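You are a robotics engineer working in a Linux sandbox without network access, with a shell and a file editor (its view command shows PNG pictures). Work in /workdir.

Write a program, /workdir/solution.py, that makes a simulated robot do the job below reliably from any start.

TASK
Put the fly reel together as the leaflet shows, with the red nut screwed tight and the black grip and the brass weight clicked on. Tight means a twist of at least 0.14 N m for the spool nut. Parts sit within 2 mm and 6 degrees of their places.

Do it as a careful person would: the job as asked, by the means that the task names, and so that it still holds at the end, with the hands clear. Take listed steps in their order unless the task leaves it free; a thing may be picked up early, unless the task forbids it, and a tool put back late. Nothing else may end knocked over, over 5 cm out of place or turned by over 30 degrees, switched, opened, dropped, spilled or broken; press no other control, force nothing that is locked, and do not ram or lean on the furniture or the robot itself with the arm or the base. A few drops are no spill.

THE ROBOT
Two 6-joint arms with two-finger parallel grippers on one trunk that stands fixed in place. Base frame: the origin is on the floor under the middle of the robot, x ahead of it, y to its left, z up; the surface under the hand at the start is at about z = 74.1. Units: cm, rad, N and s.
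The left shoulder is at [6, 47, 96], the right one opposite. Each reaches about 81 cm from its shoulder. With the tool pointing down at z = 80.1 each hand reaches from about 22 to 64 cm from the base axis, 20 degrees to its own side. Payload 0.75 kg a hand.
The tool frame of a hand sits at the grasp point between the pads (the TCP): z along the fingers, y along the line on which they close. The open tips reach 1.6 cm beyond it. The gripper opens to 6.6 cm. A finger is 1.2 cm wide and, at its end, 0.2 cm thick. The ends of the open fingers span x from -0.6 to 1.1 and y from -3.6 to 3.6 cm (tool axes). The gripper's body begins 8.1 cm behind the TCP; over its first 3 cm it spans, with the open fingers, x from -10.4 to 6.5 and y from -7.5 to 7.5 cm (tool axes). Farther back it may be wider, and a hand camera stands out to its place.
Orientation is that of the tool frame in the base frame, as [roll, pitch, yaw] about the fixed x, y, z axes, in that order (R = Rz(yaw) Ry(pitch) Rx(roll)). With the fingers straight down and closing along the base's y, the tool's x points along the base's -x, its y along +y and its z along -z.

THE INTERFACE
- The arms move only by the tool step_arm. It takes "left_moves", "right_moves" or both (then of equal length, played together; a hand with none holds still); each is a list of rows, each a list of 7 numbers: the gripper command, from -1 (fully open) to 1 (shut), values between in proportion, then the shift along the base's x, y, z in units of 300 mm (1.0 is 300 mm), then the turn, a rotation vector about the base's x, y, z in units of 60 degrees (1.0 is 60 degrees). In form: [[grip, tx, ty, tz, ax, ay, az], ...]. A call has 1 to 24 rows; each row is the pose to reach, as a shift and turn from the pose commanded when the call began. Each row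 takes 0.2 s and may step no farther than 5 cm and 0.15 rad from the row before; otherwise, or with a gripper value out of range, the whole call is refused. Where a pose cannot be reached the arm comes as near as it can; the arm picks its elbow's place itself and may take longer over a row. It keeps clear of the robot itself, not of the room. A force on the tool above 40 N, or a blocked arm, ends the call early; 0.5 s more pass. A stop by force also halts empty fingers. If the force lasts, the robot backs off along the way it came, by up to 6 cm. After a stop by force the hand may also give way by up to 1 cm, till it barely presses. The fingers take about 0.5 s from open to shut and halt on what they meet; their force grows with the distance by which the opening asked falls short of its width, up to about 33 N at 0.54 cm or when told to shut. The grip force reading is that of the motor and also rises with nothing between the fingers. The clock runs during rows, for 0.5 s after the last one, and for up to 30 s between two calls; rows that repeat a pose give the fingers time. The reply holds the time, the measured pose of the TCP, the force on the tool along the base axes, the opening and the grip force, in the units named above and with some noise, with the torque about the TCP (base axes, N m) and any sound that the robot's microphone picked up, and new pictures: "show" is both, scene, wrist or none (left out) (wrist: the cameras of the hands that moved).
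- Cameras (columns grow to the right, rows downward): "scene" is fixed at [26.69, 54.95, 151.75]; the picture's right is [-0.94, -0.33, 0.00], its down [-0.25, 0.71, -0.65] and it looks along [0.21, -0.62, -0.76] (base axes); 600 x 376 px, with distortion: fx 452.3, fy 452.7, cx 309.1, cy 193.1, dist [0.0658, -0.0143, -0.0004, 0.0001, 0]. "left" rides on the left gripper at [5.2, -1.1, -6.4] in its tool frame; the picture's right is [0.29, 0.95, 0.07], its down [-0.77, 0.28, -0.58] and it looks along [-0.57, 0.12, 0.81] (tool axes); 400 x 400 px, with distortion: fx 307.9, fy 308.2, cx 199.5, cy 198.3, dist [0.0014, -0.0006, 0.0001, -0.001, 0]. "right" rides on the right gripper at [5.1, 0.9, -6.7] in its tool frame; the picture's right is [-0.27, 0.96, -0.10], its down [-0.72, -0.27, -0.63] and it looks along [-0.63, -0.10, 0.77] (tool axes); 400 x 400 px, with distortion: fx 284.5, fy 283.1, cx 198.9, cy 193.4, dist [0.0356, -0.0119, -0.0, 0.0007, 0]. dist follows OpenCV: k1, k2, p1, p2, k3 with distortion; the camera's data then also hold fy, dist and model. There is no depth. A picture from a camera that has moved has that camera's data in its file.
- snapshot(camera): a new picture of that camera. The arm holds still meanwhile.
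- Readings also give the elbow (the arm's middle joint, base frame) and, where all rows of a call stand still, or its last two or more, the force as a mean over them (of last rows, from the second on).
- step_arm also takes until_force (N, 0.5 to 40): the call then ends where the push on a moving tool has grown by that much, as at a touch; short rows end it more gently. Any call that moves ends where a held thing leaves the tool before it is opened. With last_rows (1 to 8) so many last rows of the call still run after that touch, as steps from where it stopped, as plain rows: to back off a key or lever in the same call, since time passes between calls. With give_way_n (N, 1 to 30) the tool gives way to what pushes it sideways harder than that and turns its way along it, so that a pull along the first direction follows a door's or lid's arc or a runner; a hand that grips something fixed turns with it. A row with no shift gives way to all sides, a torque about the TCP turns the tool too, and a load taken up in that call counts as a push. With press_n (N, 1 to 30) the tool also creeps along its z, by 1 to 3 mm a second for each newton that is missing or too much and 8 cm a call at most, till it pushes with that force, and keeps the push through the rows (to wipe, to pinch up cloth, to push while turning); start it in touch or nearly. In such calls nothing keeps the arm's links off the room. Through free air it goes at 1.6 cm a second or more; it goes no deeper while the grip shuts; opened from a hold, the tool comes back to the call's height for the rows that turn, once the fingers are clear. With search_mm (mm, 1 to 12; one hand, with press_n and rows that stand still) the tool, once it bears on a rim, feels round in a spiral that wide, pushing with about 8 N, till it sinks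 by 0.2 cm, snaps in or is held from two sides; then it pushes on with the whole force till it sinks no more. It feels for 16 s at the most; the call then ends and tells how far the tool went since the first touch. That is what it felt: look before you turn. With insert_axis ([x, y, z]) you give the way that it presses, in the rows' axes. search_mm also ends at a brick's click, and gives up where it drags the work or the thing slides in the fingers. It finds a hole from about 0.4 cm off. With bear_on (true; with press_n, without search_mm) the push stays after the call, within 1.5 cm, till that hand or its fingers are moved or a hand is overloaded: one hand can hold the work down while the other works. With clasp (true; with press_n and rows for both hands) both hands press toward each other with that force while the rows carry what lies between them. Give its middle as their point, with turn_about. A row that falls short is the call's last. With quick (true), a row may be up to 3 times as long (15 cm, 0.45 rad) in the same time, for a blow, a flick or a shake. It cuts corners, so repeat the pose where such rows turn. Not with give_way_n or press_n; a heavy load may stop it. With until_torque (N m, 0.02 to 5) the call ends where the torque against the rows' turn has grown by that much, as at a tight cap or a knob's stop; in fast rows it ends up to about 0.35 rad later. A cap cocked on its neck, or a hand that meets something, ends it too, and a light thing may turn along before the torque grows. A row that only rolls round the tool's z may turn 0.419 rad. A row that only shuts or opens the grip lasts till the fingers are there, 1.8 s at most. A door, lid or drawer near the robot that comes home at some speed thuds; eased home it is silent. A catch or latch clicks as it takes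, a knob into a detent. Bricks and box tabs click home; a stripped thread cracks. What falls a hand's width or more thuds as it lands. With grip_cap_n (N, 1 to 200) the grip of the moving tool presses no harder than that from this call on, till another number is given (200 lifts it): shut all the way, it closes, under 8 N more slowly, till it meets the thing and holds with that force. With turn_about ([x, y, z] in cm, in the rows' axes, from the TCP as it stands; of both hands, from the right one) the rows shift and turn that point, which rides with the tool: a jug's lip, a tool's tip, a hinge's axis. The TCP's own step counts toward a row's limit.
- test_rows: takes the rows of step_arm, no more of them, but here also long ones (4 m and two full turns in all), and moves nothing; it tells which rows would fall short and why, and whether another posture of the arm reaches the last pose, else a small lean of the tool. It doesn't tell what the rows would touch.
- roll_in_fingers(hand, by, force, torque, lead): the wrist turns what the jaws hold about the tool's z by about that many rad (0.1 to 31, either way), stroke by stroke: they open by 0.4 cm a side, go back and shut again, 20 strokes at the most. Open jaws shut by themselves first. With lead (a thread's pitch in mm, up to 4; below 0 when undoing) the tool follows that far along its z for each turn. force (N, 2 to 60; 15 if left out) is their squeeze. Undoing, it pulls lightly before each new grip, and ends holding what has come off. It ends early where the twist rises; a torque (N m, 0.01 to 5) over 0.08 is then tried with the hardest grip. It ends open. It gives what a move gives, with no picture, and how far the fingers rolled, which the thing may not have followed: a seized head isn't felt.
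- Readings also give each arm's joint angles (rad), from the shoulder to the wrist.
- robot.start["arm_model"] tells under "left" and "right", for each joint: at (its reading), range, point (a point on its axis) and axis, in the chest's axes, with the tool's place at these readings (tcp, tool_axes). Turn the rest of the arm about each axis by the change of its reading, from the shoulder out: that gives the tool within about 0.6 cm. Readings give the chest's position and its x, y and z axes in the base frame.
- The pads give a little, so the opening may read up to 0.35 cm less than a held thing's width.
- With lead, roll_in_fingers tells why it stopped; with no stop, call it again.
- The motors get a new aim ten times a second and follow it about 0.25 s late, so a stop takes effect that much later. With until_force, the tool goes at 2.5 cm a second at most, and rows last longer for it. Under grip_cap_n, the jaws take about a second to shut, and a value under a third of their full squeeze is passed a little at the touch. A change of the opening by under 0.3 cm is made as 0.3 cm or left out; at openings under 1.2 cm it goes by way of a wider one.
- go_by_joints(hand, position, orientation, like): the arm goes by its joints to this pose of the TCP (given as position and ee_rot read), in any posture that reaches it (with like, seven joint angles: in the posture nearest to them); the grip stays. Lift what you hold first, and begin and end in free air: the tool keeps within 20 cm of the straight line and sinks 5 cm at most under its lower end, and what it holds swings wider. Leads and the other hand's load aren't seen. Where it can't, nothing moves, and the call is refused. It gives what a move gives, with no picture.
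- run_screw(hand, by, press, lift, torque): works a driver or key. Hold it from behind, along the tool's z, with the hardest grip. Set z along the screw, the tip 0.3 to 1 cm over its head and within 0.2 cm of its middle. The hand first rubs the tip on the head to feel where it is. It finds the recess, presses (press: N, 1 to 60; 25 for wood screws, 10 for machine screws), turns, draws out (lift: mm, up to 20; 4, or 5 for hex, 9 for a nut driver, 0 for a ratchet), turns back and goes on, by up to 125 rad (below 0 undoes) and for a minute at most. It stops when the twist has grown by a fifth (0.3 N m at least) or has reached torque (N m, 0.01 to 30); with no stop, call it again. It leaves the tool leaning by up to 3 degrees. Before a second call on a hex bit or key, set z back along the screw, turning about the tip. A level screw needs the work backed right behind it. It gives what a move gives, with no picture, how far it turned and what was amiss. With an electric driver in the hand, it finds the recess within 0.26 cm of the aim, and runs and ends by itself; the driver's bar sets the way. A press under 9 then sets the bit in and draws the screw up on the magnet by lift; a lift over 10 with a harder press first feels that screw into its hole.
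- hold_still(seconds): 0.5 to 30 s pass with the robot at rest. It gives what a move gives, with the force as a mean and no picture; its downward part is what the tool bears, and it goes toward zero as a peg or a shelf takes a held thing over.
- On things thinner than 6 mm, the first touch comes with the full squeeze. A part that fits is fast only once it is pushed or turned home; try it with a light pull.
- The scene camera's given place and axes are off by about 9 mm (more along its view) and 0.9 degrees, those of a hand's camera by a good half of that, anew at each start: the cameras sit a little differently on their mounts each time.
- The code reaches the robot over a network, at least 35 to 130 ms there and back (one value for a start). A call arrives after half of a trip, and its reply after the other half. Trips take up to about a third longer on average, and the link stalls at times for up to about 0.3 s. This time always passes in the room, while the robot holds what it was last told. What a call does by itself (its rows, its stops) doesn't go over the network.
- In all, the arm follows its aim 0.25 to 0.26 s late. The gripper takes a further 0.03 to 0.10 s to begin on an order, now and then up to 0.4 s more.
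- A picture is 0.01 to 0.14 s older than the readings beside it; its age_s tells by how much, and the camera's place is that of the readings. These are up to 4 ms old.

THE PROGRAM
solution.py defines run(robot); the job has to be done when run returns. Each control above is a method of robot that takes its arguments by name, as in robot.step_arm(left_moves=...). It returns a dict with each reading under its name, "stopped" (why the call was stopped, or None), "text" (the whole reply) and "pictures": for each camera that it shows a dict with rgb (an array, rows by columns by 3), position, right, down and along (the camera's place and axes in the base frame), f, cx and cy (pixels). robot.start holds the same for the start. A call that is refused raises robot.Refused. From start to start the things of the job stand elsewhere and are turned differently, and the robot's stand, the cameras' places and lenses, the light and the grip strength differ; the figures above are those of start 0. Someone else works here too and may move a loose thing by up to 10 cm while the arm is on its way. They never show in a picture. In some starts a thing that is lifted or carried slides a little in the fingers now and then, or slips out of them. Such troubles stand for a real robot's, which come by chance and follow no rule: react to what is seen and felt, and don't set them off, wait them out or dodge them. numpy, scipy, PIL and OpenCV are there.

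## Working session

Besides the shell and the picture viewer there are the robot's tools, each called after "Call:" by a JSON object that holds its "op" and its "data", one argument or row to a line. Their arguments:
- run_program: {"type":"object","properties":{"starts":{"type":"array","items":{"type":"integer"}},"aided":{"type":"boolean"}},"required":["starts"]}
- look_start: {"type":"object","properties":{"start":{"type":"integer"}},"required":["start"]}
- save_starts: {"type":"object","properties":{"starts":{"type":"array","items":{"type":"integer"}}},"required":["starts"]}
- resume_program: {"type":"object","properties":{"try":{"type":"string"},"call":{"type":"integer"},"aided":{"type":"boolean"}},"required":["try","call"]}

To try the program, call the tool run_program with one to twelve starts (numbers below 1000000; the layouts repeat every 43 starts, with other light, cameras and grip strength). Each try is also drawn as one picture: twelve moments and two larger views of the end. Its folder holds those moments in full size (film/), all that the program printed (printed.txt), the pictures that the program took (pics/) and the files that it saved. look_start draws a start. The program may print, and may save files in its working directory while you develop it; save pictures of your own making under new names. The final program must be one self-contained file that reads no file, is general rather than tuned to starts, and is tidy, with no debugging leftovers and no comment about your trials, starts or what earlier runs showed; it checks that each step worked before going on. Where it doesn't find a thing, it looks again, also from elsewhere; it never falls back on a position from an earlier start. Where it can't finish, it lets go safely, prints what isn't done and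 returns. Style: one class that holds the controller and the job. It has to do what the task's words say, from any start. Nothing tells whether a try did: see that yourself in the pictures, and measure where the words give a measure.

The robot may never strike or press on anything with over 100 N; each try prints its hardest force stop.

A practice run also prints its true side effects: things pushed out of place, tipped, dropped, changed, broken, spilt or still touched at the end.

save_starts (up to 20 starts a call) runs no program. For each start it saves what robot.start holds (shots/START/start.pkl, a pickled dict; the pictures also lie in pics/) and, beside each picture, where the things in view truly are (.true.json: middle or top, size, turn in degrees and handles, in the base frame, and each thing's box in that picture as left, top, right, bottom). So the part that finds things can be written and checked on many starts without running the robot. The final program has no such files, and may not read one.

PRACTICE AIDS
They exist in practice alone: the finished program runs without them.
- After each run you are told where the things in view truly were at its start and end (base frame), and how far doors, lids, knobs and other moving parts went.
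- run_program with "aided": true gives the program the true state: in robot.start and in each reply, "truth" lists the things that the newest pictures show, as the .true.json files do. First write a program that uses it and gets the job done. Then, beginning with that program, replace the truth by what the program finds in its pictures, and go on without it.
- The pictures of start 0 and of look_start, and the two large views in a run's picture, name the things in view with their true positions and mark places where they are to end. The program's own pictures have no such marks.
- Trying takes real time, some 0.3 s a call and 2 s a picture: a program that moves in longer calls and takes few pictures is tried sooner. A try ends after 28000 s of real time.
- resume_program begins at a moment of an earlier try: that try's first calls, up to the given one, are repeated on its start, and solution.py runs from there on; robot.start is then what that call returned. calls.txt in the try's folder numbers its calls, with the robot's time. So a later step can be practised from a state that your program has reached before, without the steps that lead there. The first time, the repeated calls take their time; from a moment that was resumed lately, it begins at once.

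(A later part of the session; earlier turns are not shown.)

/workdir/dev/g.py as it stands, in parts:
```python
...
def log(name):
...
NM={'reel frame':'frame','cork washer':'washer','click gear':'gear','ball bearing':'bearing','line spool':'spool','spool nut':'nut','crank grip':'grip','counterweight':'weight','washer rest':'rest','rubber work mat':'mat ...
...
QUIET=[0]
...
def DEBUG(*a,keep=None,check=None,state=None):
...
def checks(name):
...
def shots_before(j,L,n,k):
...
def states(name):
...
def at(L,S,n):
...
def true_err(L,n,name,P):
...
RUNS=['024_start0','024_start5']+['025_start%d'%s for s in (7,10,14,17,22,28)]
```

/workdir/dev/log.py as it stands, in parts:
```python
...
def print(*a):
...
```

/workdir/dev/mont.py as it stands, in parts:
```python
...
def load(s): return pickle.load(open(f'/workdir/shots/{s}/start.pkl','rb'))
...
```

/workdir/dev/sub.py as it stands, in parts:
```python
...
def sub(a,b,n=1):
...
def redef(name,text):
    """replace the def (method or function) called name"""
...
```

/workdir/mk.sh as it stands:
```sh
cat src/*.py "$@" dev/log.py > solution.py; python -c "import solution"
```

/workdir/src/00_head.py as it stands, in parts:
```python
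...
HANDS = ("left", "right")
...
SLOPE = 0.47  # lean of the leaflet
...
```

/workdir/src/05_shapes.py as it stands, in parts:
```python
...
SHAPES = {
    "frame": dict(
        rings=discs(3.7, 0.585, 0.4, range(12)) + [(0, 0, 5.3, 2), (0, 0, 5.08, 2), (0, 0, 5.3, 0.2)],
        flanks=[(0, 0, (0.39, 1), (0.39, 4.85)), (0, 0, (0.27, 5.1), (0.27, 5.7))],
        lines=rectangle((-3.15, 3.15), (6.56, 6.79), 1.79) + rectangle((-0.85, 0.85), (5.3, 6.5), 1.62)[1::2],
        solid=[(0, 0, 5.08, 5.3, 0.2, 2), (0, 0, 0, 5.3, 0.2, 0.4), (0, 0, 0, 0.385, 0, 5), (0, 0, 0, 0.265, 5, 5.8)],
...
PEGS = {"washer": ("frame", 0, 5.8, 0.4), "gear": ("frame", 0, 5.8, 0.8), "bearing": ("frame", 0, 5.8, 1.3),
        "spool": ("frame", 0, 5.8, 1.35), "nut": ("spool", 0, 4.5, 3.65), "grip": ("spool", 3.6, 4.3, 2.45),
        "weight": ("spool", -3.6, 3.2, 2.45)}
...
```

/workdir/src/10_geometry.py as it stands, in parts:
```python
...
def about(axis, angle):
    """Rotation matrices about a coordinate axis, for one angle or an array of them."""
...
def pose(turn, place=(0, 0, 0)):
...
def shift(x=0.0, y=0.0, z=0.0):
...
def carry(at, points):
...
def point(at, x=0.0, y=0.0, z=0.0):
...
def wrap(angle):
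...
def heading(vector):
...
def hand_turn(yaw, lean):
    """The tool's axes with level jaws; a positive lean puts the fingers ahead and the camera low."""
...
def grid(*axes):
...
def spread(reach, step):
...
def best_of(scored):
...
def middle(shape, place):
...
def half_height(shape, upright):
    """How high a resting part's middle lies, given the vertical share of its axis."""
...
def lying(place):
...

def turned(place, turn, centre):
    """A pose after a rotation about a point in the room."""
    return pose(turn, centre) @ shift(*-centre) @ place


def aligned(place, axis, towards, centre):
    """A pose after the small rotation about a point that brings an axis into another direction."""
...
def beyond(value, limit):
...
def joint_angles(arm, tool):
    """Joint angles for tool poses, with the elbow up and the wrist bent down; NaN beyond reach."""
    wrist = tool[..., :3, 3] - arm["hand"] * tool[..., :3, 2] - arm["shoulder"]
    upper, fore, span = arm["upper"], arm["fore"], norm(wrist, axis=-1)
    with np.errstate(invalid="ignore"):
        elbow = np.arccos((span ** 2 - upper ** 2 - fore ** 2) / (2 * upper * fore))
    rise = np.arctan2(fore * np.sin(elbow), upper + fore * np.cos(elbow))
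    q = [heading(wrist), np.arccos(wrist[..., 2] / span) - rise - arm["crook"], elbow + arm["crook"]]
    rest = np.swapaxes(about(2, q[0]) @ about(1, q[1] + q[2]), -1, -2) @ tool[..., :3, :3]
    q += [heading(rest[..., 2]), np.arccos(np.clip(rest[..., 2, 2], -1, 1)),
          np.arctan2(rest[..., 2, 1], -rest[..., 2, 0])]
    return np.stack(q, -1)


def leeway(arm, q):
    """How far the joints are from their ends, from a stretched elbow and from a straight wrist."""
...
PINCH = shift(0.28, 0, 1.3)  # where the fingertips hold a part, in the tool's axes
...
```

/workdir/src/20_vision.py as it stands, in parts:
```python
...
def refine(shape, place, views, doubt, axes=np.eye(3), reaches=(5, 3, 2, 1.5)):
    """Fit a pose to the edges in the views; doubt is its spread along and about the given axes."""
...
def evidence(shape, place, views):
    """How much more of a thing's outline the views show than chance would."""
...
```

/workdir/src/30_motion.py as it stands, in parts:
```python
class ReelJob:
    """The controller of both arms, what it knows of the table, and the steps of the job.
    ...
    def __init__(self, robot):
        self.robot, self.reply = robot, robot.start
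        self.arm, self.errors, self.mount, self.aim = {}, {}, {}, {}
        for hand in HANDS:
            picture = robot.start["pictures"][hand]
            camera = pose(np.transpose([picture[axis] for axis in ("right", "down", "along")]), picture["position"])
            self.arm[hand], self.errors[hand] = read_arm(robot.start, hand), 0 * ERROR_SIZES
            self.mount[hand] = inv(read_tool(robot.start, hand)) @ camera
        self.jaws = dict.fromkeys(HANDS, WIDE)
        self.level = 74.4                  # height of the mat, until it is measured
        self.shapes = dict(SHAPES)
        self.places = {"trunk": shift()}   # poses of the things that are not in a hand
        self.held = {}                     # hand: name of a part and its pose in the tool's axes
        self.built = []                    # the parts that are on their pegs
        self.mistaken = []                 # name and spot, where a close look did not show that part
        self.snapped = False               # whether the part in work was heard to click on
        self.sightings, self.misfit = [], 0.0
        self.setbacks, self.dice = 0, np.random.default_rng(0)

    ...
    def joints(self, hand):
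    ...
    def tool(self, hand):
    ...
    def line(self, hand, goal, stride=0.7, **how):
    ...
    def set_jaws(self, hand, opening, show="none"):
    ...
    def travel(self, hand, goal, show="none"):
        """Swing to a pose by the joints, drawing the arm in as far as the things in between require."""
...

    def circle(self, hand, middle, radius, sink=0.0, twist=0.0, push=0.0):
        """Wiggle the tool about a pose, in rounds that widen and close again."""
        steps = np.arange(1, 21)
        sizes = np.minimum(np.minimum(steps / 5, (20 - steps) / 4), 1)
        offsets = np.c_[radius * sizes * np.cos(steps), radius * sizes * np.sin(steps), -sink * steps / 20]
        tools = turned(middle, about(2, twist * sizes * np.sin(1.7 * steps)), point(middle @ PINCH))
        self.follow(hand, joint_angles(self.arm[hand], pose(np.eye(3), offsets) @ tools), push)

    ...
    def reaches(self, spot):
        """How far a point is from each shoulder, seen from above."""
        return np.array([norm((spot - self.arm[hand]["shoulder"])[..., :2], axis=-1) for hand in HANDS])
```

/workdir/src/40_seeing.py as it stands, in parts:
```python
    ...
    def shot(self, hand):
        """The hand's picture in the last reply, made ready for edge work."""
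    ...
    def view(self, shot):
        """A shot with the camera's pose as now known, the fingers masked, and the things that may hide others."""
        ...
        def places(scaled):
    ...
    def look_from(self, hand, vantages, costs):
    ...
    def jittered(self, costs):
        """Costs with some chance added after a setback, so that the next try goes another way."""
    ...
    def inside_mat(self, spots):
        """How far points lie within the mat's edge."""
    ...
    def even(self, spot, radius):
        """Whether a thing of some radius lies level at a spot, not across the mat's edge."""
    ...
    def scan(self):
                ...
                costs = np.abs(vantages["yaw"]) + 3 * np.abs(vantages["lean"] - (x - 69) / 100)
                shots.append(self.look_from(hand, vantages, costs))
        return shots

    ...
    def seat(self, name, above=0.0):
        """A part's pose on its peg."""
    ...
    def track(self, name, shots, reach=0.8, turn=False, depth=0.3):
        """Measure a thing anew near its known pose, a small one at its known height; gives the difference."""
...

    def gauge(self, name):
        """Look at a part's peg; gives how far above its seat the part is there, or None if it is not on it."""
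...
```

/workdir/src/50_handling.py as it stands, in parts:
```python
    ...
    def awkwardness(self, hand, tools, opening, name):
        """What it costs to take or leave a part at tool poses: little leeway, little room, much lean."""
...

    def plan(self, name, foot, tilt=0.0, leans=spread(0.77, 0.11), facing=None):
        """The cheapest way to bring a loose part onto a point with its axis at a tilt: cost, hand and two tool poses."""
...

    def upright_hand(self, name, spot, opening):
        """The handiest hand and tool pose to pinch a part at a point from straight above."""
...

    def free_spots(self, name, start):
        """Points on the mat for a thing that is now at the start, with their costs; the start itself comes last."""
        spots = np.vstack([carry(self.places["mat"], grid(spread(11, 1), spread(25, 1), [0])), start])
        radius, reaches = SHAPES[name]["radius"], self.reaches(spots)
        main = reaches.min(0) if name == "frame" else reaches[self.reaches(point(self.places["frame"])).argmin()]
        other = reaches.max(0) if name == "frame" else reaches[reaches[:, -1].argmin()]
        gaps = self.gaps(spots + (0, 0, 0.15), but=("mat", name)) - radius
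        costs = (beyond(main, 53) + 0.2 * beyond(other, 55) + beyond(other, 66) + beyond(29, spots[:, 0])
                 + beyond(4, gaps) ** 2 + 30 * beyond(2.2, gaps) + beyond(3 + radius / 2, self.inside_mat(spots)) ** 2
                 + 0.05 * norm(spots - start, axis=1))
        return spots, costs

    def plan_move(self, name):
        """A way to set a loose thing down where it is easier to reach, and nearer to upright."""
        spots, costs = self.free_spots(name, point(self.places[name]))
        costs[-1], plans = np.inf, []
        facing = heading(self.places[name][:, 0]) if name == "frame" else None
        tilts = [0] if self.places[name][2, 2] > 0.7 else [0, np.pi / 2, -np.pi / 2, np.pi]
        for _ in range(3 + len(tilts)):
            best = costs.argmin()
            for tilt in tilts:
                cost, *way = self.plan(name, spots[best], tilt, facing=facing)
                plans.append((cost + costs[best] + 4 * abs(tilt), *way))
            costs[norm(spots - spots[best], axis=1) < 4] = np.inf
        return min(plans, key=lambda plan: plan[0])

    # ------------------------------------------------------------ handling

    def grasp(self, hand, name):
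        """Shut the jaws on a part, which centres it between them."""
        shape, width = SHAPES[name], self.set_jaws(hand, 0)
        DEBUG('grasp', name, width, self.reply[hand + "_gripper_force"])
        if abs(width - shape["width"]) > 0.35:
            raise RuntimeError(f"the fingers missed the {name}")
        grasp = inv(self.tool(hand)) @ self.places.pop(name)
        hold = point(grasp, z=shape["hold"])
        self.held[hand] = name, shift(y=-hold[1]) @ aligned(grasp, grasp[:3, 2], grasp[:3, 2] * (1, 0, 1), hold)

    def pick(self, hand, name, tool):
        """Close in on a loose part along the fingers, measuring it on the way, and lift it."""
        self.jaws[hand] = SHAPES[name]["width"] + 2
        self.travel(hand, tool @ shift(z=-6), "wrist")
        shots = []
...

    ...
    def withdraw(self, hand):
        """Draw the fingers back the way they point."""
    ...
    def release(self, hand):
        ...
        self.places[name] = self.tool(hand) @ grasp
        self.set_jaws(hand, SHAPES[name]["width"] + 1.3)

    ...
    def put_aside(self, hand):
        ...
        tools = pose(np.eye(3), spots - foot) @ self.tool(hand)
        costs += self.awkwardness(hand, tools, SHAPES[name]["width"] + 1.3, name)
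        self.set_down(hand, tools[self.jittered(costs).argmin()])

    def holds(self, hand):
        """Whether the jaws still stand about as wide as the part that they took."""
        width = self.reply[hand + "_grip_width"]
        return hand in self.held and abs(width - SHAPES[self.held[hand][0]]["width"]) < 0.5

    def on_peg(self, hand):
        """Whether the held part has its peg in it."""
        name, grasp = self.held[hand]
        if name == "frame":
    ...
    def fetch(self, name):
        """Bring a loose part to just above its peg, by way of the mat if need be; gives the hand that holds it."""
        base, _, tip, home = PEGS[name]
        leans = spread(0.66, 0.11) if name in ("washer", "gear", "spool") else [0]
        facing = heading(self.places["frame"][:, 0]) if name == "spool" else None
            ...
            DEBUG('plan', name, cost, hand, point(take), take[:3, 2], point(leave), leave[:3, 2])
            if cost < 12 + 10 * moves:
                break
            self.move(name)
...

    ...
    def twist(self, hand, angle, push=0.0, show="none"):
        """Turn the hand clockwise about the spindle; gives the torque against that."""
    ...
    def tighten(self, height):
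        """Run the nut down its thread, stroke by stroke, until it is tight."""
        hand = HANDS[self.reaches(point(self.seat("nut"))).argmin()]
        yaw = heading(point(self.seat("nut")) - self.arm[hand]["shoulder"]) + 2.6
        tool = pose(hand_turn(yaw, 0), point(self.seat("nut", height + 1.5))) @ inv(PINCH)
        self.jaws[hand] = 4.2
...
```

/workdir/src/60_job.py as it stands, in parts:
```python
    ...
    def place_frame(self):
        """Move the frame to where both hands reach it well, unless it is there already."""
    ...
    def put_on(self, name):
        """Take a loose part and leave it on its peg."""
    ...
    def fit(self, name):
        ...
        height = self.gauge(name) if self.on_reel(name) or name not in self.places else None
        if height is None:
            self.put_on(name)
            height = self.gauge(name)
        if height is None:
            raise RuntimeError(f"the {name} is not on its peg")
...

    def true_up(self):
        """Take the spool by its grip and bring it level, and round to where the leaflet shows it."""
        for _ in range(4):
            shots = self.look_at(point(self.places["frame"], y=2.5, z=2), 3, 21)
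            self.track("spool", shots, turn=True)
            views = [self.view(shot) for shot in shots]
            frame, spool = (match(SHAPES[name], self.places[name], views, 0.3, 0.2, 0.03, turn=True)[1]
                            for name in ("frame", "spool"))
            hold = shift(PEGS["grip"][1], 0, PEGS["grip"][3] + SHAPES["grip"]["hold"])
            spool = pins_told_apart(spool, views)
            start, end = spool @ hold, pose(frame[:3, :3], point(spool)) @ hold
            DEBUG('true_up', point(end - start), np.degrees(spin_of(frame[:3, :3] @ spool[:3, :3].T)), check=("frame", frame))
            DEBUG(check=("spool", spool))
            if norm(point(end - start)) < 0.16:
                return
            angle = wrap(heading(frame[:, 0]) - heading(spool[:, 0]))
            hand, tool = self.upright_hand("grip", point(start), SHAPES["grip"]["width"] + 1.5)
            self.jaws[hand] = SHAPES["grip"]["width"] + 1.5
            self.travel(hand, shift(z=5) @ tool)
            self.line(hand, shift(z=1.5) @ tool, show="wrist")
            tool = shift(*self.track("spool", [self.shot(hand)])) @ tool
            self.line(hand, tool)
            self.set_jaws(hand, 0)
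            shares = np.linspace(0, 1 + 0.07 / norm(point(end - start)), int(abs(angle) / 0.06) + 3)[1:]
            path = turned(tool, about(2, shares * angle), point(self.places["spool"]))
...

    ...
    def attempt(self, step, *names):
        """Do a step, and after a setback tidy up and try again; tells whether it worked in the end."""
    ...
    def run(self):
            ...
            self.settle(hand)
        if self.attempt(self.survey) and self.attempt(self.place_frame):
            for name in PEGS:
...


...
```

```bash
cd /workdir && for s in 17 2 1 3 30 36; do echo == $s; grep -v " lower \| press \| twist " runs/027_start$s/debug.txt | sed -n '/===== true_up/,$p' | cut -c1-200; done
```

```text
== 17
526 ===== true_up t 1054.00 cpu 95.49
529 track spool 0.80 [0.85 0.81 0.79] [-0.02  0.02 -0.01] | TRUE spool [ 0.23 -0.13  0.11] tilt 0/1 dyaw -0
529 true_up [1.09 0.09 0.  ] [-0.12  0.67 16.85] | TRUE frame [ 0.17  0.08 -0.01] tilt 1/0 dyaw 15
529 | TRUE spool [ 0.23 -0.13  0.11] tilt 0/1 dyaw -0
531 track spool 0.77 [0.55] [-0.03 -0.02  0.  ] | TRUE spool [ 0.2  -0.15  0.11] tilt 1/1 dyaw -1
539 track spool 0.77 [0.85 0.77 0.82] [0.16 0.05 0.  ] | TRUE spool [ 0.26 -0.09  0.11] tilt 0/0 dyaw 180
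539 true_up [-1.3   0.16  0.  ] [  0.05   0.74 -22.08] | TRUE frame [ 0.19 -0.33 -0.03] tilt 1/0 dyaw -15
539 | TRUE spool [ 0.26 -0.09  0.11] tilt 0/0 dyaw -0
541 track spool 0.78 [0.57] [-0.06  0.02  0.  ] | TRUE spool [ 0.21 -0.08  0.11] tilt 0/0 dyaw -0
549 track spool 0.81 [0.81 0.77 0.65] [-0.83  0.08 -0.02] | TRUE spool [ 0.28 -0.1   0.1 ] tilt 0/0 dyaw -1
549 true_up [-0.88  0.12 -0.06] [  0.82  -1.04 -13.05] | TRUE frame [ 0.2  -0.27  0.02] tilt 1/0 dyaw -15
549 | TRUE spool [ 0.28 -0.1   0.09] tilt 0/0 dyaw -1
551 track spool 0.82 [0.57] [-0.06  0.    0.03] | TRUE spool [ 0.21 -0.1   0.13] tilt 0/0 dyaw -0
559 track spool 0.79 [0.8  0.77 0.65] [-0.28  0.35 -0.02] | TRUE spool [ 0.23 -0.05  0.12] tilt 0/0 dyaw -0
559 true_up [-0.31  7.05 -0.05] [   1.71   -0.97 -156.35] | TRUE frame [-1.29 -0.25 -0.  ] tilt 1/0 dyaw -162
559 | TRUE spool [ 0.23 -0.05  0.11] tilt 0/0 dyaw 0
561 track spool 0.79 [0.55] [-0.05  0.01 -0.02] | TRUE spool [ 0.18 -0.04  0.1 ] tilt 0/0 dyaw -0
The reel is put together.
cpu 105 calls 572
== 2
517 ===== true_up t 1015.70 cpu 97.66
520 track spool 0.86 [0.79 0.81 0.76] [-0.02  0.01 -0.04] | TRUE spool [ 0.53 -0.2   0.07] tilt 1/1 dyaw -1
520 true_up [-0.31 -0.12 -0.09] [ 1.45 -0.58 -4.31] | TRUE frame [ 0.46 -0.27  0.06] tilt 1/0 dyaw -1
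520 | TRUE spool [ 0.53 -0.2   0.08] tilt 1/1 dyaw -1
522 track spool 0.86 [0.55] [-0.05  0.04 -0.01] | TRUE spool [ 0.48 -0.17  0.07] tilt 1/1 dyaw -1
530 track spool 0.84 [0.84 0.81 0.8 ] [-0.01 -0.04  0.01] | TRUE spool [ 0.48 -0.2   0.07] tilt 1/1 dyaw -1
530 true_up [-0.07 -0.05 -0.04] [ 0.61  0.44 -1.74] | TRUE frame [ 0.46 -0.24  0.05] tilt 1/0 dyaw 2
530 | TRUE spool [ 0.48 -0.2   0.07] tilt 1/1 dyaw -1
The reel is put together.
cpu 102 calls 534
== 1
508 ===== true_up t 1011.10 cpu 89.33
511 track spool 0.85 [0.85 0.79 0.84] [-0.01  0.01  0.02] | TRUE spool [ 0.24 -0.07 -0.17] tilt 1/1 dyaw -1
511 true_up [-0.07 -0.06 -0.05] [ 0.79 -0.17 -0.9 ] | TRUE frame [ 0.26 -0.06 -0.18] tilt 0/0 dyaw -1
511 | TRUE spool [ 0.24 -0.06 -0.17] tilt 1/1 dyaw -1
The reel is put together.
cpu 91 calls 515
== 3
552 ===== true_up t 1130.80 cpu 114.53
555 track spool 0.84 [0.81 0.87 0.81] [ 0.02  0.01 -0.  ] | TRUE spool [-0.24  0.   -0.06] tilt 1/1 dyaw -0
555 true_up [ 1.66 -0.85 -0.19] [ 2.21 -2.88 31.96] | TRUE frame [-0.26  0.06 -0.1 ] tilt 3/0 dyaw 1
555 | TRUE spool [-0.24  0.   -0.06] tilt 1/1 dyaw -0
557 track spool 0.81 [0.49] [-0.   -0.04 -0.  ] | TRUE spool [-0.24 -0.04 -0.06] tilt 1/1 dyaw -0
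565 track spool 0.76 [0.86 0.77 0.78] [ 0.52 -0.39 -0.02] | TRUE spool [-0.22  0.07 -0.08] tilt 1/1 dyaw 0
565 true_up [ 0.67 -0.18 -0.08] [ 1.24 -0.45 11.31] | TRUE frame [-0.22  0.05 -0.05] tilt 0/0 dyaw 1
565 | TRUE spool [-0.22  0.07 -0.08] tilt 1/1 dyaw 0
567 track spool 0.81 [0.46] [ 0.02 -0.02  0.01] | TRUE spool [-0.2   0.06 -0.07] tilt 1/1 dyaw 0
575 track spool 0.78 [0.86 0.82 0.8 ] [ 0.06 -0.13  0.02] | TRUE spool [-0.24  0.02 -0.04] tilt 1/1 dyaw -179
575 true_up [ 0.04 -0.14 -0.11] [ 1.79 -0.59  1.39] | TRUE frame [-0.24  0.02 -0.05] tilt 1/0 dyaw 0
575 | TRUE spool [-0.24  0.02 -0.04] tilt 1/1 dyaw 1
577 track spool 0.82 [0.48] [ 0.01 -0.02 -0.01] | TRUE spool [-0.23  0.   -0.06] tilt 1/1 dyaw 1
585 track spool 0.82 [0.84 0.79 0.8 ] [ 0.03 -0.07 -0.01] | TRUE spool [-0.2   0.04 -0.07] tilt 1/1 dyaw 1
585 true_up [ 0.02 -0.09 -0.07] [ 1.12 -0.47  0.86] | TRUE frame [-0.26  0.06 -0.04] tilt 0/0 dyaw 0
585 | TRUE spool [-0.2   0.03 -0.07] tilt 1/1 dyaw 1
The reel is put together.
cpu 123 calls 589
== 30
480 ===== true_up t 933.80 cpu 84.95
483 track spool 0.80 [0.85 0.72 0.76] [-0.03  0.    0.01] | TRUE spool [-0.03 -0.23 -0.17] tilt 0/1 dyaw -1
483 true_up [-0.17  0.06  0.07] [-1.11  0.2  -2.97] | TRUE frame [-0.09 -0.19 -0.18] tilt 2/0 dyaw 0
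483 | TRUE spool [-0.03 -0.23 -0.17] tilt 0/1 dyaw -1
485 track spool 0.75 [0.49] [-0.02 -0.   -0.  ] | TRUE spool [-0.06 -0.24 -0.17] tilt 1/1 dyaw -1
493 track spool 0.79 [0.82 0.78 0.73] [-0.07 -0.03  0.03] | TRUE spool [-0.02 -0.26 -0.15] tilt 0/0 dyaw -1
493 true_up [-0.04 -0.02 -0.02] [ 0.21  0.41 -1.15] | TRUE frame [-0.03 -0.24 -0.15] tilt 1/0 dyaw 0
493 | TRUE spool [-0.02 -0.26 -0.14] tilt 0/0 dyaw -1
The reel is put together.
cpu 89 calls 498
== 36
483 ===== true_up t 951.20 cpu 89.85
486 track spool 0.83 [0.85 0.79 0.82] [-0.   -0.03 -0.07] | TRUE spool [0.39 0.22 0.12] tilt 0/0 dyaw -0
486 true_up [ 1.84 -0.86 -0.01] [ 0.16 -0.12 32.87] | TRUE frame [0.35 0.24 0.06] tilt 0/0 dyaw -0
486 | TRUE spool [0.39 0.22 0.12] tilt 0/0 dyaw -0
488 track spool 0.75 [0.48] [ 0.03 -0.04 -0.  ] | TRUE spool [0.41 0.18 0.12] tilt 0/0 dyaw -0
496 track spool 0.74 [0.82 0.87 0.8 ] [ 0.49 -0.14 -0.01] | TRUE spool [0.4  0.15 0.11] tilt 0/0 dyaw 180
496 true_up [ 0.83 -0.28 -0.04] [ 0.66 -0.23 13.89] | TRUE frame [0.4  0.17 0.04] tilt 1/0 dyaw -0
496 | TRUE spool [0.4  0.15 0.11] tilt 0/0 dyaw -0
498 track spool 0.83 [0.39] [ 0.04 -0.06  0.02] | TRUE spool [0.44 0.09 0.13] tilt 0/0 dyaw -0
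506 track spool 0.78 [0.85 0.82 0.84] [ 0.25  0.08 -0.01] | TRUE spool [0.4  0.17 0.12] tilt 0/0 dyaw -180
506 true_up [ 0.39 -0.1  -0.02] [ 0.29 -0.08  6.29] | TRUE frame [0.38 0.16 0.05] tilt 1/0 dyaw 1
506 | TRUE spool [0.4  0.17 0.12] tilt 0/0 dyaw 0
508 track spool 0.80 [0.51] [ 0.03 -0.01  0.  ] | TRUE spool [0.43 0.15 0.12] tilt 0/0 dyaw 0
516 track spool 0.81 [0.83 0.84 0.85] [0.05 0.1  0.07] | TRUE spool [0.38 0.26 0.19] tilt 0/0 dyaw 180
516 true_up [ 0.24 -0.12 -0.07] [1.06 0.12 3.72] | TRUE frame [0.37 0.19 0.12] tilt 2/0 dyaw 1
516 | TRUE spool [0.38 0.25 0.19] tilt 1/0 dyaw -0
518 track spool 0.82 [0.36] [-0.02 -0.12 -0.15] | TRUE spool [0.36 0.14 0.04] tilt 0/0 dyaw -0
The reel is put together.
cpu 99 calls 527
```

```bash
cd /workdir/dev && cat > f1.py <<'E'
from sub import *
redef('free_spots','''
    def free_spots(self, name, start):
        """Points on the mat for a thing that is now at the start, with their costs; the start itself comes last."""
        spots = np.vstack([carry(self.places["mat"], grid(spread(11, 1), spread(25, 1), [0])), start])
        radius, reaches = SHAPES[name]["radius"], self.reaches(spots)
        if name == "frame":
            remote = beyond(reaches.min(0), 52) + 0.2 * np.clip(reaches.max(0) - 55, 0, 15)
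        else:
            remote = beyond(reaches[self.reaches(point(self.places["frame"])).argmin()], 53)
        gaps = self.gaps(spots + (0, 0, 0.15), but=("mat", name)) - radius
        costs = (remote + beyond(29, spots[:, 0]) + beyond(4, gaps) ** 2 + 30 * beyond(2.2, gaps)
                 + beyond(3 + radius / 2, self.inside_mat(spots)) ** 2 + 0.05 * norm(spots - start, axis=1))
        return spots, costs
''')
redef('plan_move','''
    def plan_move(self, name):
        """A way to set a loose thing down where it is easier to reach, and nearer to upright."""
        place, plans = self.places[name], []
        spots, costs = self.free_spots(name, point(place))
        facing = heading(place[:, 0]) if name == "frame" else None
        tilts = [0] if place[2, 2] > 0.7 else [0, np.pi / 2, -np.pi / 2, np.pi]
        for hand, reach in zip(HANDS, self.reaches(spots)):
            left = (costs + 0.2 * beyond(reach, 55) + beyond(reach, 66))[:-1]
            for _ in range(3 + len(tilts) if reach[-1] < 80 else 0):
                best = left.argmin()
                for tilt in tilts:
                    cost, *way = self.plan(name, spots[best], tilt, facing=facing, hands=[hand])
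                    plans.append((cost + costs[best] + 4 * abs(tilt), *way))
                left[norm(spots[:-1] - spots[best], axis=1) < 4] = np.inf
        return min(plans, key=lambda plan: plan[0], default=(np.inf, None, None, None))
''')
sub('''def plan(self, name, foot, tilt=0.0, leans=spread(0.77, 0.11), facing=None):''','''def plan(self, name, foot, tilt=0.0, leans=spread(0.77, 0.11), facing=None, hands=HANDS):''')
sub('''        for hand in HANDS:
            total = costs + self.jittered''','''        for hand in hands:
            total = costs + self.jittered''')
redef('look_at','''
    def look_at(self, target, count=2, nearest=17):
        """Shots of a point from different sides, as close as there is room, by the hand that is better placed."""
        for distance in np.arange(nearest, 40, 1.5):
            options = {hand: self.vantages(hand, target, distance) for hand in HANDS}
            choices = {hand: min(len(options[hand]["q"]), 25) for hand in HANDS}
            if max(choices.values()) >= 12:
                break
        hand = max(HANDS, key=lambda hand: 2 * choices[hand] + 10 * min(choices[hand], 8)
                   - norm(point(self.tool(hand)) - target))
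        vantages, shots = options[hand], []
        costs = 2 * (1 - vantages["ray"][:, 2])
        for _ in range(count):
            shots.append(self.look_from(hand, vantages, costs + 0.3 * norm(vantages["q"] - self.joints(hand), axis=1)))
            ray = (point(self.tool(hand) @ self.mount[hand]) - target) / distance
            costs = costs + 4 * beyond(0.6, norm(vantages["ray"] - ray, axis=1))
        return shots
''')
sub('''                shots.append(self.look_from(hand, vantages, costs))
        return shots''','''                if len(costs):
                    shots.append(self.look_from(hand, vantages, costs))
        return shots''')
E
python f1.py
cat > p1.py <<'E'
# offline planning over all layouts
from g import *
import json
QUIET[0]=1
def world(s):
    T={}
    for f in glob.glob(f'/workdir/shots/{s}/pics/*.true.json'):
        d=json.load(open(f))
        for t in (d if isinstance(d,list) else d.get('things') or d): T[NM[t['name']]]=t
    class R: start=pickle.load(open(f'/workdir/shots/{s}/start.pkl','rb'))
    j=ReelJob(R);j.level=T['mat']['foot_top_z'][1]
    yaw=lambda n:np.radians(T[n]['yaw'])
    j.places['mat']=pose(about(2,yaw('mat')+np.pi/2),(*T['mat']['centre'][:2],j.level))
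    j.places['rest']=pose(about(2,yaw('rest')+np.pi/2),(*T['rest']['centre'][:2],j.level))
    if 'leaflet' in T: a,c,w=yaw('leaflet')+np.pi/2,np.array(T['leaflet']['centre'][:2]),26
    else: a,c,w=yaw('mat')+np.pi/2,point(j.places['mat'],29)[:2],45
    j.shapes['leaflet']=dict(boxes=[((0,-w,0),(10,w,30))]);j.places['leaflet']=pose(about(2,a)@about(1,SLOPE),(*(c-9.65*about(2,a)[:2,0]),j.level))
    for n in ('frame',*PEGS):
        if n not in T: continue
        t=T[n];sh=SHAPES[n]
        R_=about(2,yaw(n))@about(1,1.5*(t['tilt']>45)) if n!='grip' else about(2,rng.uniform(0,6.3))@about(1,1.5)
        j.places[n]=pose(R_,t['centre'])@shift(0,-.75*(n=='frame'),-sh['height']/2)
    return j
def domove(j,n):
    cost,hand,take,leave=j.plan_move(n)
    if cost>60: return 'X%.0f'%cost
    j.places[n]=leave@inv(take)@j.places[n]
    return '%s%.0f'%(hand[0],cost)+'~'*int(lying(j.places[n]))
def looks(j,target,d0):
    for d in np.arange(d0,40,1.5):
        if max(len(j.vantages(h,target,d)['q']) for h in HANDS)>=12:break
    return '' if d==d0 else '(+%.0f)'%(d-d0)
def sim(s,moved=None):
    j=world(s);out=[]
    if moved:
        for _ in range(100):
            a=rng.uniform(0,6.3);P=shift(*rng.uniform(5,10)*about(2,a)[:,0])@j.places[moved]
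            if j.gaps(point(P)[None]+(0,0,.3),but=('mat',moved))[0]>SHAPES[moved]['radius']+.5 and P[0,3]>point(j.places['mat'],-17)[0]:j.places[moved]=P;break
        out.append('[%s->%.0f,%.0f]'%(moved,*point(P)[:2]))
    costs=j.free_spots('frame',point(j.places['frame']))[1]
    if costs[-1]>costs.min()+1.5:out.append(domove(j,'frame'))
    f=point(j.places['frame']);out.append('F%.0f,%.0f r%.0f/%.0f'%(*f[:2],*j.reaches(f)))
    for n in PEGS:
        if n not in j.places:continue
        leans=spread(.66,.11) if n in('washer','gear','spool') else [0]
        facing=heading(j.places['frame'][:,0]) if n=='spool' else None
        o=[]
        for moves in range(5):
            l=looks(j,middle(SHAPES[n],j.places[n]),16+SHAPES[n]['radius'])
            cost,hand,take,leave=j.plan(n,point(j.seat(n,.5)),0,leans,facing)
            if cost<12+10*moves:o.append(l+'%s%.0f'%(hand[0].upper(),cost));break
            o.append(l+domove(j,n))
            if 'X' in o[-1]:break
        else:o.append('XX')
        j.places[n]=j.seat(n);j.built.append(n)
        top=point(j.seat(n,SHAPES[n]['height']));h,t=j.upright_hand(n,top,2)
        if not np.isfinite(j.awkwardness(h,t[None],2,n)[0]):o.append('Xpush')
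        out.append(n[:2]+':'+','.join(o)+looks(j,top,16+SHAPES[n]['radius']))
    print(s,*out,flush=True)
if __name__=='__main__':
  a=sys.argv[1:]
  for s in (range(int(a[0]=='B'),40,2) if a[0] in 'AB' else [int(a[0])]):
    rng=np.random.default_rng(s+(int(a[1])*100 if a[1:] else 0));t=time.time()
    sim(s,rng.choice(['spool','nut','bearing','grip','weight' if s!=36 else 'grip']) if a[1:] else None)
E
cat par.sh; time sh par.sh p1.py
```

```text
export OMP_NUM_THREADS=1 OPENBLAS_NUM_THREADS=1
(python $1 A > /tmp/a.txt 2>&1 & python $1 B > /tmp/b.txt 2>&1; wait); cat /tmp/a.txt /tmp/b.txt
0 l2 F36,5 r52/60 wa:L3 ge:L2 be:L0 sp:R2 nu:r10,L0 gr:r9,L0 we:r7,L0
2 l2 F33,3 r52/57 wa:L3 ge:L2 be:L4 sp:R1 nu:l4,L0 gr:l5,L0 we:r5,L0
4 r4 F46,-13 r72/53 wa:R6 ge:R6 be:l2,R0 sp:R0 nu:R0 gr:r8~,r2,R0 we:R0
6 l4 F38,-6 r62/52 wa:L5 ge:L4 be:r3,R0 sp:R0 nu:R0 gr:r8~,r2,R0 we:r2,R0
8 r1 F36,-5 r60/52 wa:L4 ge:L4 be:r3,R0 sp:R0 nu:R0 gr:r2,R0 we:R1
10 r3 F29,-6 r58/47 wa:L4 ge:L3 be:L1 sp:R0 nu:L1 gr:r9~,r3,R0 we:r2,R0
12 r3 F41,-8 r65/52 wa:R4 ge:R4 be:l2,R0 sp:R0 nu:R0 gr:r4,R0 we:R0
14 l2 F37,6 r52/61 wa:L3 ge:L2 be:(+3)l34,L0 sp:R1 nu:r8,L1 gr:r5,L0 we:l2,L0
16 l2 F38,6 r52/62 wa:L3 ge:L3 be:L1 sp:R1 nu:l4,L0 gr:r8,L0 we:r8,L0
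18 F42,-13 r70/50 wa:R4 ge:R4 be:l2,R0 sp:R0 nu:R0 gr:r2,R0 we:R0
20 r1 F34,-3 r58/52 wa:L4 ge:L3 be:l4,R0 sp:R0 nu:R0 gr:r3,R0 we:r3,R0
22 r0 F31,-2 r55/52 wa:L3 ge:L3 be:(+2)r2,R0 sp:R0 nu:L0 gr:r3,R0 we:r2,R0
24 F41,11 r50/68 wa:L3 ge:L3 be:L0 sp:L2 nu:L0 gr:l5,L0 we:L0
26 F39,-9 r65/50 wa:L5 ge:L5 be:r2,R0 sp:R0 nu:R0 gr:l8~,l3,R0 we:R0
28 F40,7 r52/64 wa:L3 ge:L3 be:L11 sp:R2 nu:r3,L0 gr:r3,L0 we:r1,L0
30 F37,-6 r62/51 wa:L5 ge:L4 be:l2,R0 sp:R0 nu:R0 gr:r2,R0 we:R0
32 r1 F34,-4 r58/51 wa:L4 ge:L3 be:L2 sp:R0 nu:R0 gr:r11~,r2,R0 we:r3,R0
34 r2 F36,-5 r60/52 wa:L4 ge:L4 be:l5,R0 sp:R0 nu:R0 gr:(+2)Xinf we:r2,R0
36 F32,-3 r57/51 wa:L4 ge:L3 be:L1 sp:R0 nu:(+2)r2,R0 gr:r8~,r2,R0
38 r7 F47,-15 r74/52 wa:l8,R3 ge:l8,R3 be:l7,R1 sp:R0 nu:r4,R0 gr:l7,R0 we:R0
1 F35,-7 r61/49 wa:L5 ge:L4 be:r2,R0 sp:R0 nu:R0 gr:l9~,l3,R0 we:r1,R0
3 l4 F40,8 r52/64 wa:L3 ge:L2 be:L0 sp:R2 nu:l3,L0 gr:r14~,r7,L1 we:r6,L1
5 r1 F37,-5 r61/52 wa:R4 ge:L4 be:l1,R0 sp:R0 nu:R0 gr:r2,R0 we:R1
7 r2 F36,-5 r60/52 wa:L4 ge:L4 be:r2,R0 sp:R0 nu:r3,R0 gr:r5,R0 we:R0
9 l1 F33,4 r51/57 wa:L3 ge:L2 be:L0 sp:R1 nu:L0 gr:r4,L0 we:r5,L0
11 l1 F31,2 r52/55 wa:L3 ge:L3 be:R1 sp:R0 nu:R0 gr:r14~,l3,L0 we:R2
13 r3 F40,-8 r65/52 wa:L5 ge:L5 be:l3,R1 sp:R0 nu:R0 gr:r8~,l3,R0 we:R0
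15 r3 F37,5 r52/60 wa:L3 ge:L3 be:l4,L0 sp:R1 nu:l5,L0 gr:r8,L0 we:r6,L1
17 l0 F31,2 r52/55 wa:L3 ge:L2 be:L1 sp:R0 nu:l2,L0 gr:r9,L0 we:R1
19 l2 F35,3 r52/58 wa:L3 ge:L3 be:L0 sp:R1 nu:l2,L0 gr:r5,L0 we:r3,L0
21 r4 F41,-9 r66/52 wa:L5 ge:L5 be:l6,R1 sp:R1 nu:R0 gr:r2,R0 we:R0
23 F39,-13 r68/48 wa:R5 ge:R4 be:l1,R0 sp:R0 nu:R0 gr:r8~,r3,R0 we:R1
25 l3 F42,10 r52/67 wa:L3 ge:L3 be:(+2)l6,L0 sp:R3 nu:r7,L1 gr:l8~,r4,L0 we:L0
27 l2 F36,5 r52/60 wa:L3 ge:L2 be:l2,L0 sp:R1 nu:L0 gr:r6,L0 we:(+2)X68
29 r2 F38,-7 r62/51 wa:L5 ge:L4 be:r3,R0 sp:R0 nu:R0 gr:r2,R0 we:R0
31 l5 F39,5 r54/61 wa:L3 ge:L2 be:L0 sp:R1 nu:r10,l5,L0 gr:l14~,l3,L0 we:r10,l3,L0
33 F40,-15 r70/47 wa:R3 ge:R4 be:R0 sp:R0 nu:R0 gr:r3,R0 we:R0
35 l8 F43,8 r54/66 wa:L3 ge:L3 be:l6,L0 sp:R2 nu:l8,L0 gr:r11,l6,L0 we:r9,l5,L0
37 r5 F42,-9 r67/52 wa:L5 ge:L5 be:l7,R1 sp:R1 nu:r3,R0 gr:r5,R0 we:l5,R0
39 l2 F37,5 r52/60 wa:L3 ge:L3 be:L1 sp:R1 nu:L0 gr:l10~,l3,L0 we:r4,L0
real	3m27.869s
user	6m31.939s
sys	0m5.983s
```

```bash
cd /workdir/dev && cat > f2.py <<'E'
from sub import *
sub('''def turned(place, turn, centre):''','''def span(shape, grasp):
    """How wide the jaws stand on a part that has a pose in the tool's axes: across it, or from end to end."""
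    return shape["height"] - 0.05 if abs(grasp[1, 2]) > 0.7 else shape["width"]


def turned(place, turn, centre):''')
redef('plan','''
    def plan(self, name, foot, tilt=0.0, leans=spread(0.77, 0.11), facing=None, hands=HANDS):
        """The cheapest way to bring a loose part onto a point with its axis at a tilt: cost, hand and two tool poses.

        With no tilt, a part that lies on its side is taken by its ends and stays on its side.
        """
        shape, place, plans = SHAPES[name], self.places[name], []
        axis, circle = place[:3, 2], np.arange(-12, 12) * np.pi / 12
        yaw, lean = grid(heading(axis) + np.array([0, np.pi]) if lying(place) else circle, leans).T
        if tilt is None:
            yaw, tilt, swing, hold = yaw + np.pi / 2, np.pi / 2, 0, middle(shape, place)
        else:
            swing = tilt - np.arctan2(axis[0] * np.cos(yaw) + axis[1] * np.sin(yaw), axis[2])
            hold = point(place, z=shape["hold"] if axis[2] > -0.7 else shape["height"] - shape["hold"])
        takes = pose(hand_turn(yaw, lean + swing), hold) @ inv(PINCH)
        grasps = (inv(takes) @ place)[:, None]
        width = span(shape, grasps[0, 0])
        spins = circle + (0 if facing is None else facing - heading(place[:, 0]))
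        leaves = pose(hand_turn(yaw[:, None] + spins, lean[:, None]), foot + (0, 0, half_height(shape, np.cos(tilt))))
        leaves = leaves @ pose(np.eye(3), -middle(shape, grasps))
        costs = np.tile(0.05 * np.abs(wrap(spins)) + (facing is not None) * np.abs(circle) ** 0.5, (len(yaw), 1))
        if name == "spool":
            costs += 2 * grasps[..., 1, 0] ** 4
        if abs(np.sin(tilt)) > 0.5:  # left on its side, it has to be easy to stand up next
            head = heading((leaves @ grasps)[..., 2])
            onward = pose([hand_turn(head, -np.pi / 4), hand_turn(head + np.pi, np.pi / 4)], point(leaves @ PINCH))
            costs += np.min([self.awkwardness(hand, onward @ inv(PINCH), shape["width"] + 2, name) for hand in HANDS],
                            axis=(0, 1), initial=30)
        for hand in hands:
            total = costs + self.jittered(self.awkwardness(hand, takes, width + 2, name))[:, None]
            rows = np.isfinite(total[:, 0])
            total[rows] += self.awkwardness(hand, leaves[rows], width + 1.2, name)
            take, leave = np.unravel_index(total.argmin(), total.shape)
            plans.append((total[take, leave], hand, takes[take], leaves[take, leave]))
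        return min(plans, key=lambda plan: plan[0])
''')
sub('''[0, np.pi / 2, -np.pi / 2, np.pi]
''','''[0, np.pi / 2, -np.pi / 2, None if lying(place) else np.pi]
''')
sub('''cost + costs[best] + 4 * abs(tilt), *way''','''cost + costs[best] + (8 if tilt is None else 4 * abs(tilt)), *way''')
redef('grasp','''
    def grasp(self, hand, name):
        """Shut the jaws on a part, which centres it and squares it between them."""
        shape, width = SHAPES[name], self.set_jaws(hand, 0)
        grasp = inv(self.tool(hand)) @ self.places[name]
        DEBUG('grasp', name, width, self.reply[hand + "_gripper_force"])
        if abs(width - span(shape, grasp)) > 0.35:
            raise RuntimeError(f"the fingers missed the {name}")
        axis, centre = grasp[:3, 2], middle(shape, grasp)
        squared = axis * ((0, 1, 0) if abs(axis[1]) > 0.7 else (1, 0, 1))
        self.held[hand] = name, shift(y=-centre[1]) @ aligned(grasp, axis, squared, centre)
        del self.places[name]
''')
sub('''        self.jaws[hand] = SHAPES[name]["width"] + 2
        self.travel(hand, tool @ shift(z=-6), "wrist")''','''        self.jaws[hand] = span(SHAPES[name], inv(tool) @ self.places[name]) + 2
        self.travel(hand, tool @ shift(z=-6), "wrist")''')
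sub('''self.set_jaws(hand, SHAPES[name]["width"] + 1.3)''','''self.set_jaws(hand, span(SHAPES[name], grasp) + 1.3)''')
sub('''self.awkwardness(hand, tools, SHAPES[name]["width"] + 1.3, name)''','''self.awkwardness(hand, tools, span(SHAPES[name], grasp) + 1.3, name)''')
redef('holds','''
    def holds(self, hand):
        """Whether the jaws still stand about as wide as the part that they took."""
        if hand not in self.held:
            return False
        name, grasp = self.held[hand]
        return abs(self.reply[hand + "_grip_width"] - span(SHAPES[name], grasp)) < 0.5
''')
sub('''            if cost < 12 + 10 * moves:
                break''','''            askew = not moves and radius < 1.5 and not self.even(point(self.places[name]), radius + 0.6)
            if cost < 12 + 10 * moves and not askew:
                break''')
sub('''        base, _, tip, home = PEGS[name]
        leans = spread(0.66, 0.11) if name in ("washer", "gear", "spool") else [0]''','''        (base, _, tip, home), radius = PEGS[name], SHAPES[name]["radius"]
        leans = spread(0.66, 0.11) if radius > 1.5 else [0]''')
sub('''    def circle(self, hand, middle, radius''','''    def circle(self, hand, centre, radius''')
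sub('''turned(middle, about(2, twist * sizes * np.sin(1.7 * steps)), point(middle @ PINCH))''','''turned(centre, about(2, twist * sizes * np.sin(1.7 * steps)), point(centre @ PINCH))''')
sub('''upper, fore, span = arm["upper"], arm["fore"], norm(wrist, axis=-1)''','''upper, fore, stretch = arm["upper"], arm["fore"], norm(wrist, axis=-1)''')
sub('''(span ** 2 - upper''','''(stretch ** 2 - upper''')
sub('''wrist[..., 2] / span)''','''wrist[..., 2] / stretch)''')
E
python f2.py
cat > t1.py <<'E'
from g import *
QUIET[0]=1
FOOT=dict(lines=SHAPES['frame']['lines'],solid=SHAPES['frame']['solid'])
for R in RUNS+['027_start%d'%s for s in(1,2,3,17,30,36)]:
    try:S=states(R)
    except Exception:continue
    L=log(R);out=[]
    for c in checks(R):
        if c['what']==['true_up']:
            n=c['n'];j=at(L,S,n);shots=shots_before(j,L,n,3);j.track('spool',shots,turn=True);V=[j.view(s) for s in shots]
            centre=point(j.places['spool'],z=-1.42)
            P=pose(about(2,spread(np.pi,.03)),centre)
            sc=np.array([evidence(FOOT,p,V) for p in P]);b=P[sc.argmax()]
            far=np.abs(wrap(heading(P[:,:,0])-heading(b[:,0])))>.2
            r=refine(SHAPES['frame'],b,V,(.3,.3,.2,.005,.005,.1))
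            e,t=true_err(L,n,'frame',b)
            out.append('%.0f/%.1f(%.2f %.2f)'%(*[np.degrees(wrap(heading(x[:,0])-np.radians(t['yaw']))) for x in(b,r)],sc.max(),sc[far].max()))
    print(R,*out)
E
python t1.py; python p1.py 34; python p1.py 16
```

```text
024_start0
024_start5
025_start7 1/0.4(1.48 0.52) 1/0.3(1.85 0.25)
025_start10 2/0.4(1.64 0.43) 2/1.3(1.78 0.15) 2/1.2(1.53 0.47) 1/0.6(1.65 0.22)
025_start14 1/1.3(1.47 0.34) 0/0.5(1.31 0.06) 0/0.5(1.47 0.25) 0/0.5(1.51 0.25)
025_start17
025_start22 1/-0.1(1.73 0.37) -1/-0.1(1.82 0.32) -1/-0.1(1.72 0.49) -1/-0.3(1.84 0.40)
025_start28 0/-0.6(1.70 0.50) -2/-0.7(1.82 0.20)
027_start1 1/-0.5(1.62 0.50)
027_start2 1/-0.7(1.83 0.56) 1/-0.6(1.86 0.30)
027_start3 1/0.4(1.54 0.19) 1/0.6(1.98 0.19) 0/0.1(1.81 0.36) 2/0.4(1.70 0.46)
027_start17 0/-0.0(1.78 0.34) 0/0.3(1.43 0.28) -0/0.2(1.46 0.28) -0/-0.3(1.61 0.25)
027_start30 1/0.3(1.87 0.44) 1/0.3(1.58 0.34)
027_start36 0/-0.5(1.65 0.32) 0/-0.2(1.75 0.51) -0/0.5(1.67 0.44) -0/0.3(1.81 0.42)
34 r2 F36,-5 r60/52 wa:L4 ge:L4 be:l5,R0 sp:R0 nu:R0 gr:(+2)Xinf we:r2,R0
16 l2 F38,6 r52/62 wa:L3 ge:L3 be:L1 sp:R1 nu:l4,L0 gr:r8,L0 we:r8,L0
```

```bash
cd /workdir/dev && cat > p2.py <<'E'
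import p1
from p1 import *
p1.rng=np.random.default_rng(34)
j=world(34);P=j.places['grip'];print(point(P),P[:3,2],j.reaches(point(P)))
arm=j.arm['left']
for dy in (0,.4,.8,1.2):
  print('yaw off',dy,end=': ')
  for lean in (0,.2,.4,.6,.77):
    r=np.arange(40,85,.5);tools=pose(hand_turn(dy+0*r,lean),np.c_[6+r,47+0*r,j.level+.8+0*r])@inv(PINCH)
    free=[leeway(arm,joint_angles(arm,a)) for a in (tools,tools@shift(z=-6),shift(z=8)@tools)]
    print(lean,[float(r[f>.06].max(initial=0)) for f in free],end=' ')
  print()
E
python p2.py
```

```text
[53.28  1.27 74.31] [1.   0.03 0.07] [65.78 67.55]
yaw off 0: 0 [58.0, 59.0, 58.5] 0.2 [62.5, 64.5, 63.0] 0.4 [66.0, 69.5, 67.0] 0.6 [69.0, 74.0, 71.0] 0.77 [71.0, 77.0, 73.5] 
yaw off 0.4: 0 [58.0, 59.0, 58.5] 0.2 [62.0, 64.0, 62.5] 0.4 [65.5, 68.5, 66.5] 0.6 [68.0, 72.5, 70.0] 0.77 [69.5, 75.0, 72.0] 
yaw off 0.8: 0 [58.0, 59.0, 58.5] 0.2 [61.0, 62.5, 61.5] 0.4 [63.0, 66.0, 64.5] 0.6 [65.0, 68.5, 67.0] 0.77 [65.5, 69.5, 68.0] 
yaw off 1.2: 0 [58.5, 59.0, 59.0] 0.2 [59.5, 61.0, 60.0] 0.4 [60.5, 62.0, 61.5] 0.6 [60.5, 62.5, 62.5] 0.77 [60.0, 62.0, 62.5] 
```

```bash
cd /workdir/dev && cat > f3.py <<'E'
from sub import *
sub('''        yaw, lean = grid(heading(axis) + np.array([0, np.pi]) if lying(place) else circle, leans).T
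        if tilt is None:
            yaw, tilt, swing, hold = yaw + np.pi / 2, np.pi / 2, 0, middle(shape, place)
        else:
''','''        if tilt is None:
            yaw, lean = grid(heading(axis) + circle[np.abs(np.cos(circle)) < 0.3], leans).T
            tilt, swing, hold = np.pi / 2, 0, middle(shape, place)
        else:
            yaw, lean = grid(heading(axis) + np.array([0, np.pi]) if lying(place) else circle, leans).T
''')
sub('''        costs = np.tile(0.05 * np.abs(wrap(spins)) + (facing is not None) * np.abs(circle) ** 0.5, (len(yaw), 1))
''','''        askew = np.abs(grasps[..., 1, 2]) * norm(grasps[..., ::2, 2], axis=-1)
        costs = 0.05 * np.abs(wrap(spins)) + (facing is not None) * np.abs(circle) ** 0.5 + 12 * askew
''')
sub('''            askew = not moves and radius < 1.5''','''            tipped = not moves and radius < 1.5''')
sub('''moves and not askew:''','''moves and not tipped:''')
sub('''    def gauge(self, name):''','''    def find_foot(self):
        """Measure how the spool and the frame are turned; of the frame, only the foot shows beside the spool."""
        shape, shots = SHAPES["frame"], self.look_at(point(self.places["frame"], y=2.5, z=2), 3, 21)
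        self.track("spool", shots, turn=True)
        views, foot = [self.view(shot) for shot in shots], dict(lines=shape["lines"], solid=shape["solid"])
        turns = pose(about(2, spread(np.pi, 0.03)), point(self.places["spool"], z=-PEGS["spool"][3]))
        score, place = best_of((evidence(foot, place, views), place) for place in turns)
        if score < 0.8:
            raise RuntimeError("the frame's foot is not to be seen")
        self.places["frame"] = refine(shape, place, views, (0.3, 0.3, 0.2, 0.005, 0.005, 0.1))
        DEBUG('foot', score, check=("frame", self.places["frame"]))

    def gauge(self, name):''')
redef('true_up','''
    def true_up(self):
        """Turn the spool by its hub until grip and weight stand to the frame's foot as the leaflet shows."""
        shape = SHAPES["spool"]
        for _ in range(4):
            self.find_foot()
            spool = self.places["spool"]
            angle = np.clip(wrap(heading(spool[:, 0]) - heading(self.places["frame"][:, 0])), -2, 2)
            DEBUG('true_up', np.degrees(angle))
            if abs(angle) < 0.035 + 0.02 * self.setbacks:
                return
            hand, ahead = self.reel_hand()
            yaw = min(heading(spool[:, 0]) + np.array([0, np.pi]), key=lambda yaw: abs(wrap(yaw - angle / 2 - ahead)))
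            tool = pose(hand_turn(yaw, 0), point(spool, z=shape["hold"] + 0.1)) @ inv(PINCH)
            self.jaws[hand] = shape["width"] + 2
            self.travel(hand, shift(z=6) @ tool)
            self.line(hand, shift(z=2.5) @ tool, show="wrist")
            self.line(hand, shift(*self.track("spool", [self.shot(hand)])) @ tool)
            if abs(self.set_jaws(hand, 0) - shape["width"]) < 0.2:
                self.twist(hand, angle, 3)
            self.set_jaws(hand, shape["width"] + 2)
            self.withdraw(hand)
        raise RuntimeError("the spool does not stay as it is turned")
''')
sub('''        hand = HANDS[self.reaches(point(self.seat("nut"))).argmin()]
        yaw = heading(point(self.seat("nut")) - self.arm[hand]["shoulder"]) + 2.6
        tool = pose(hand_turn(yaw, 0), point(self.seat("nut", height + 1.5))) @ inv(PINCH)''','''        hand, ahead = self.reel_hand()
        tool = pose(hand_turn(ahead + 2.6, 0), point(self.seat("nut", height + 1.5))) @ inv(PINCH)''')
sub('''        return np.array([norm((spot - self.arm[hand]["shoulder"])[..., :2], axis=-1) for hand in HANDS])
''','''        return np.array([norm((spot - self.arm[hand]["shoulder"])[..., :2], axis=-1) for hand in HANDS])

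    def reel_hand(self):
        """The hand whose shoulder is nearer to the reel, and the way it heads to get there."""
        hand = HANDS[self.reaches(point(self.places["frame"])).argmin()]
        return hand, heading(point(self.places["frame"]) - self.arm[hand]["shoulder"])

''')
sub('''reaches[self.reaches(point(self.places["frame"])).argmin()], 53)''','''reaches[HANDS.index(self.reel_hand()[0])], 53)''')
sub('''        if height is None:
            self.put_on(name)''','''        if height is None:
            if not self.built:
                self.place_frame()
            self.put_on(name)''')
sub('''if self.attempt(self.survey) and self.attempt(self.place_frame):''','''if self.attempt(self.survey):''')
E
python f3.py; python p1.py 34; cd ..; sh mk.sh; cd dev; export OMP_NUM_THREADS=1; (python p1.py A 1 > /tmp/a.txt 2>&1 & python p1.py B 1 > /tmp/b.txt 2>&1; wait); cat /tmp/a.txt /tmp/b.txt | grep "X\|[lrLR][2-9][0-9]\|Error" | sed 's/ r[0-9]*\/[0-9]*//' | grep "X\|[lrLR][2-9][0-9]\|Error"
```

```text
34 r2 F36,-5 r60/52 wa:L4 ge:L4 be:l5,R0 sp:R0 nu:R0 gr:(+2)l21~,l5,R0 we:r2,R0
14 [spool->39,-12] l2 F37,6 wa:L3 ge:L2 be:(+3)l34,L0 sp:R1 nu:r8,L1 gr:l12~,l2,L0 we:l2,L0
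27 [bearing->53,18] l2 F36,5 wa:L3 ge:L2 be:L1 sp:R1 nu:L0 gr:l5,L0 we:(+2)X68
35 [bearing->65,4] l8 F43,8 wa:L3 ge:L3 be:(+10)Xinf sp:R2 nu:l8,L0 gr:r11,l6,L0 we:r9,l5,L0
```

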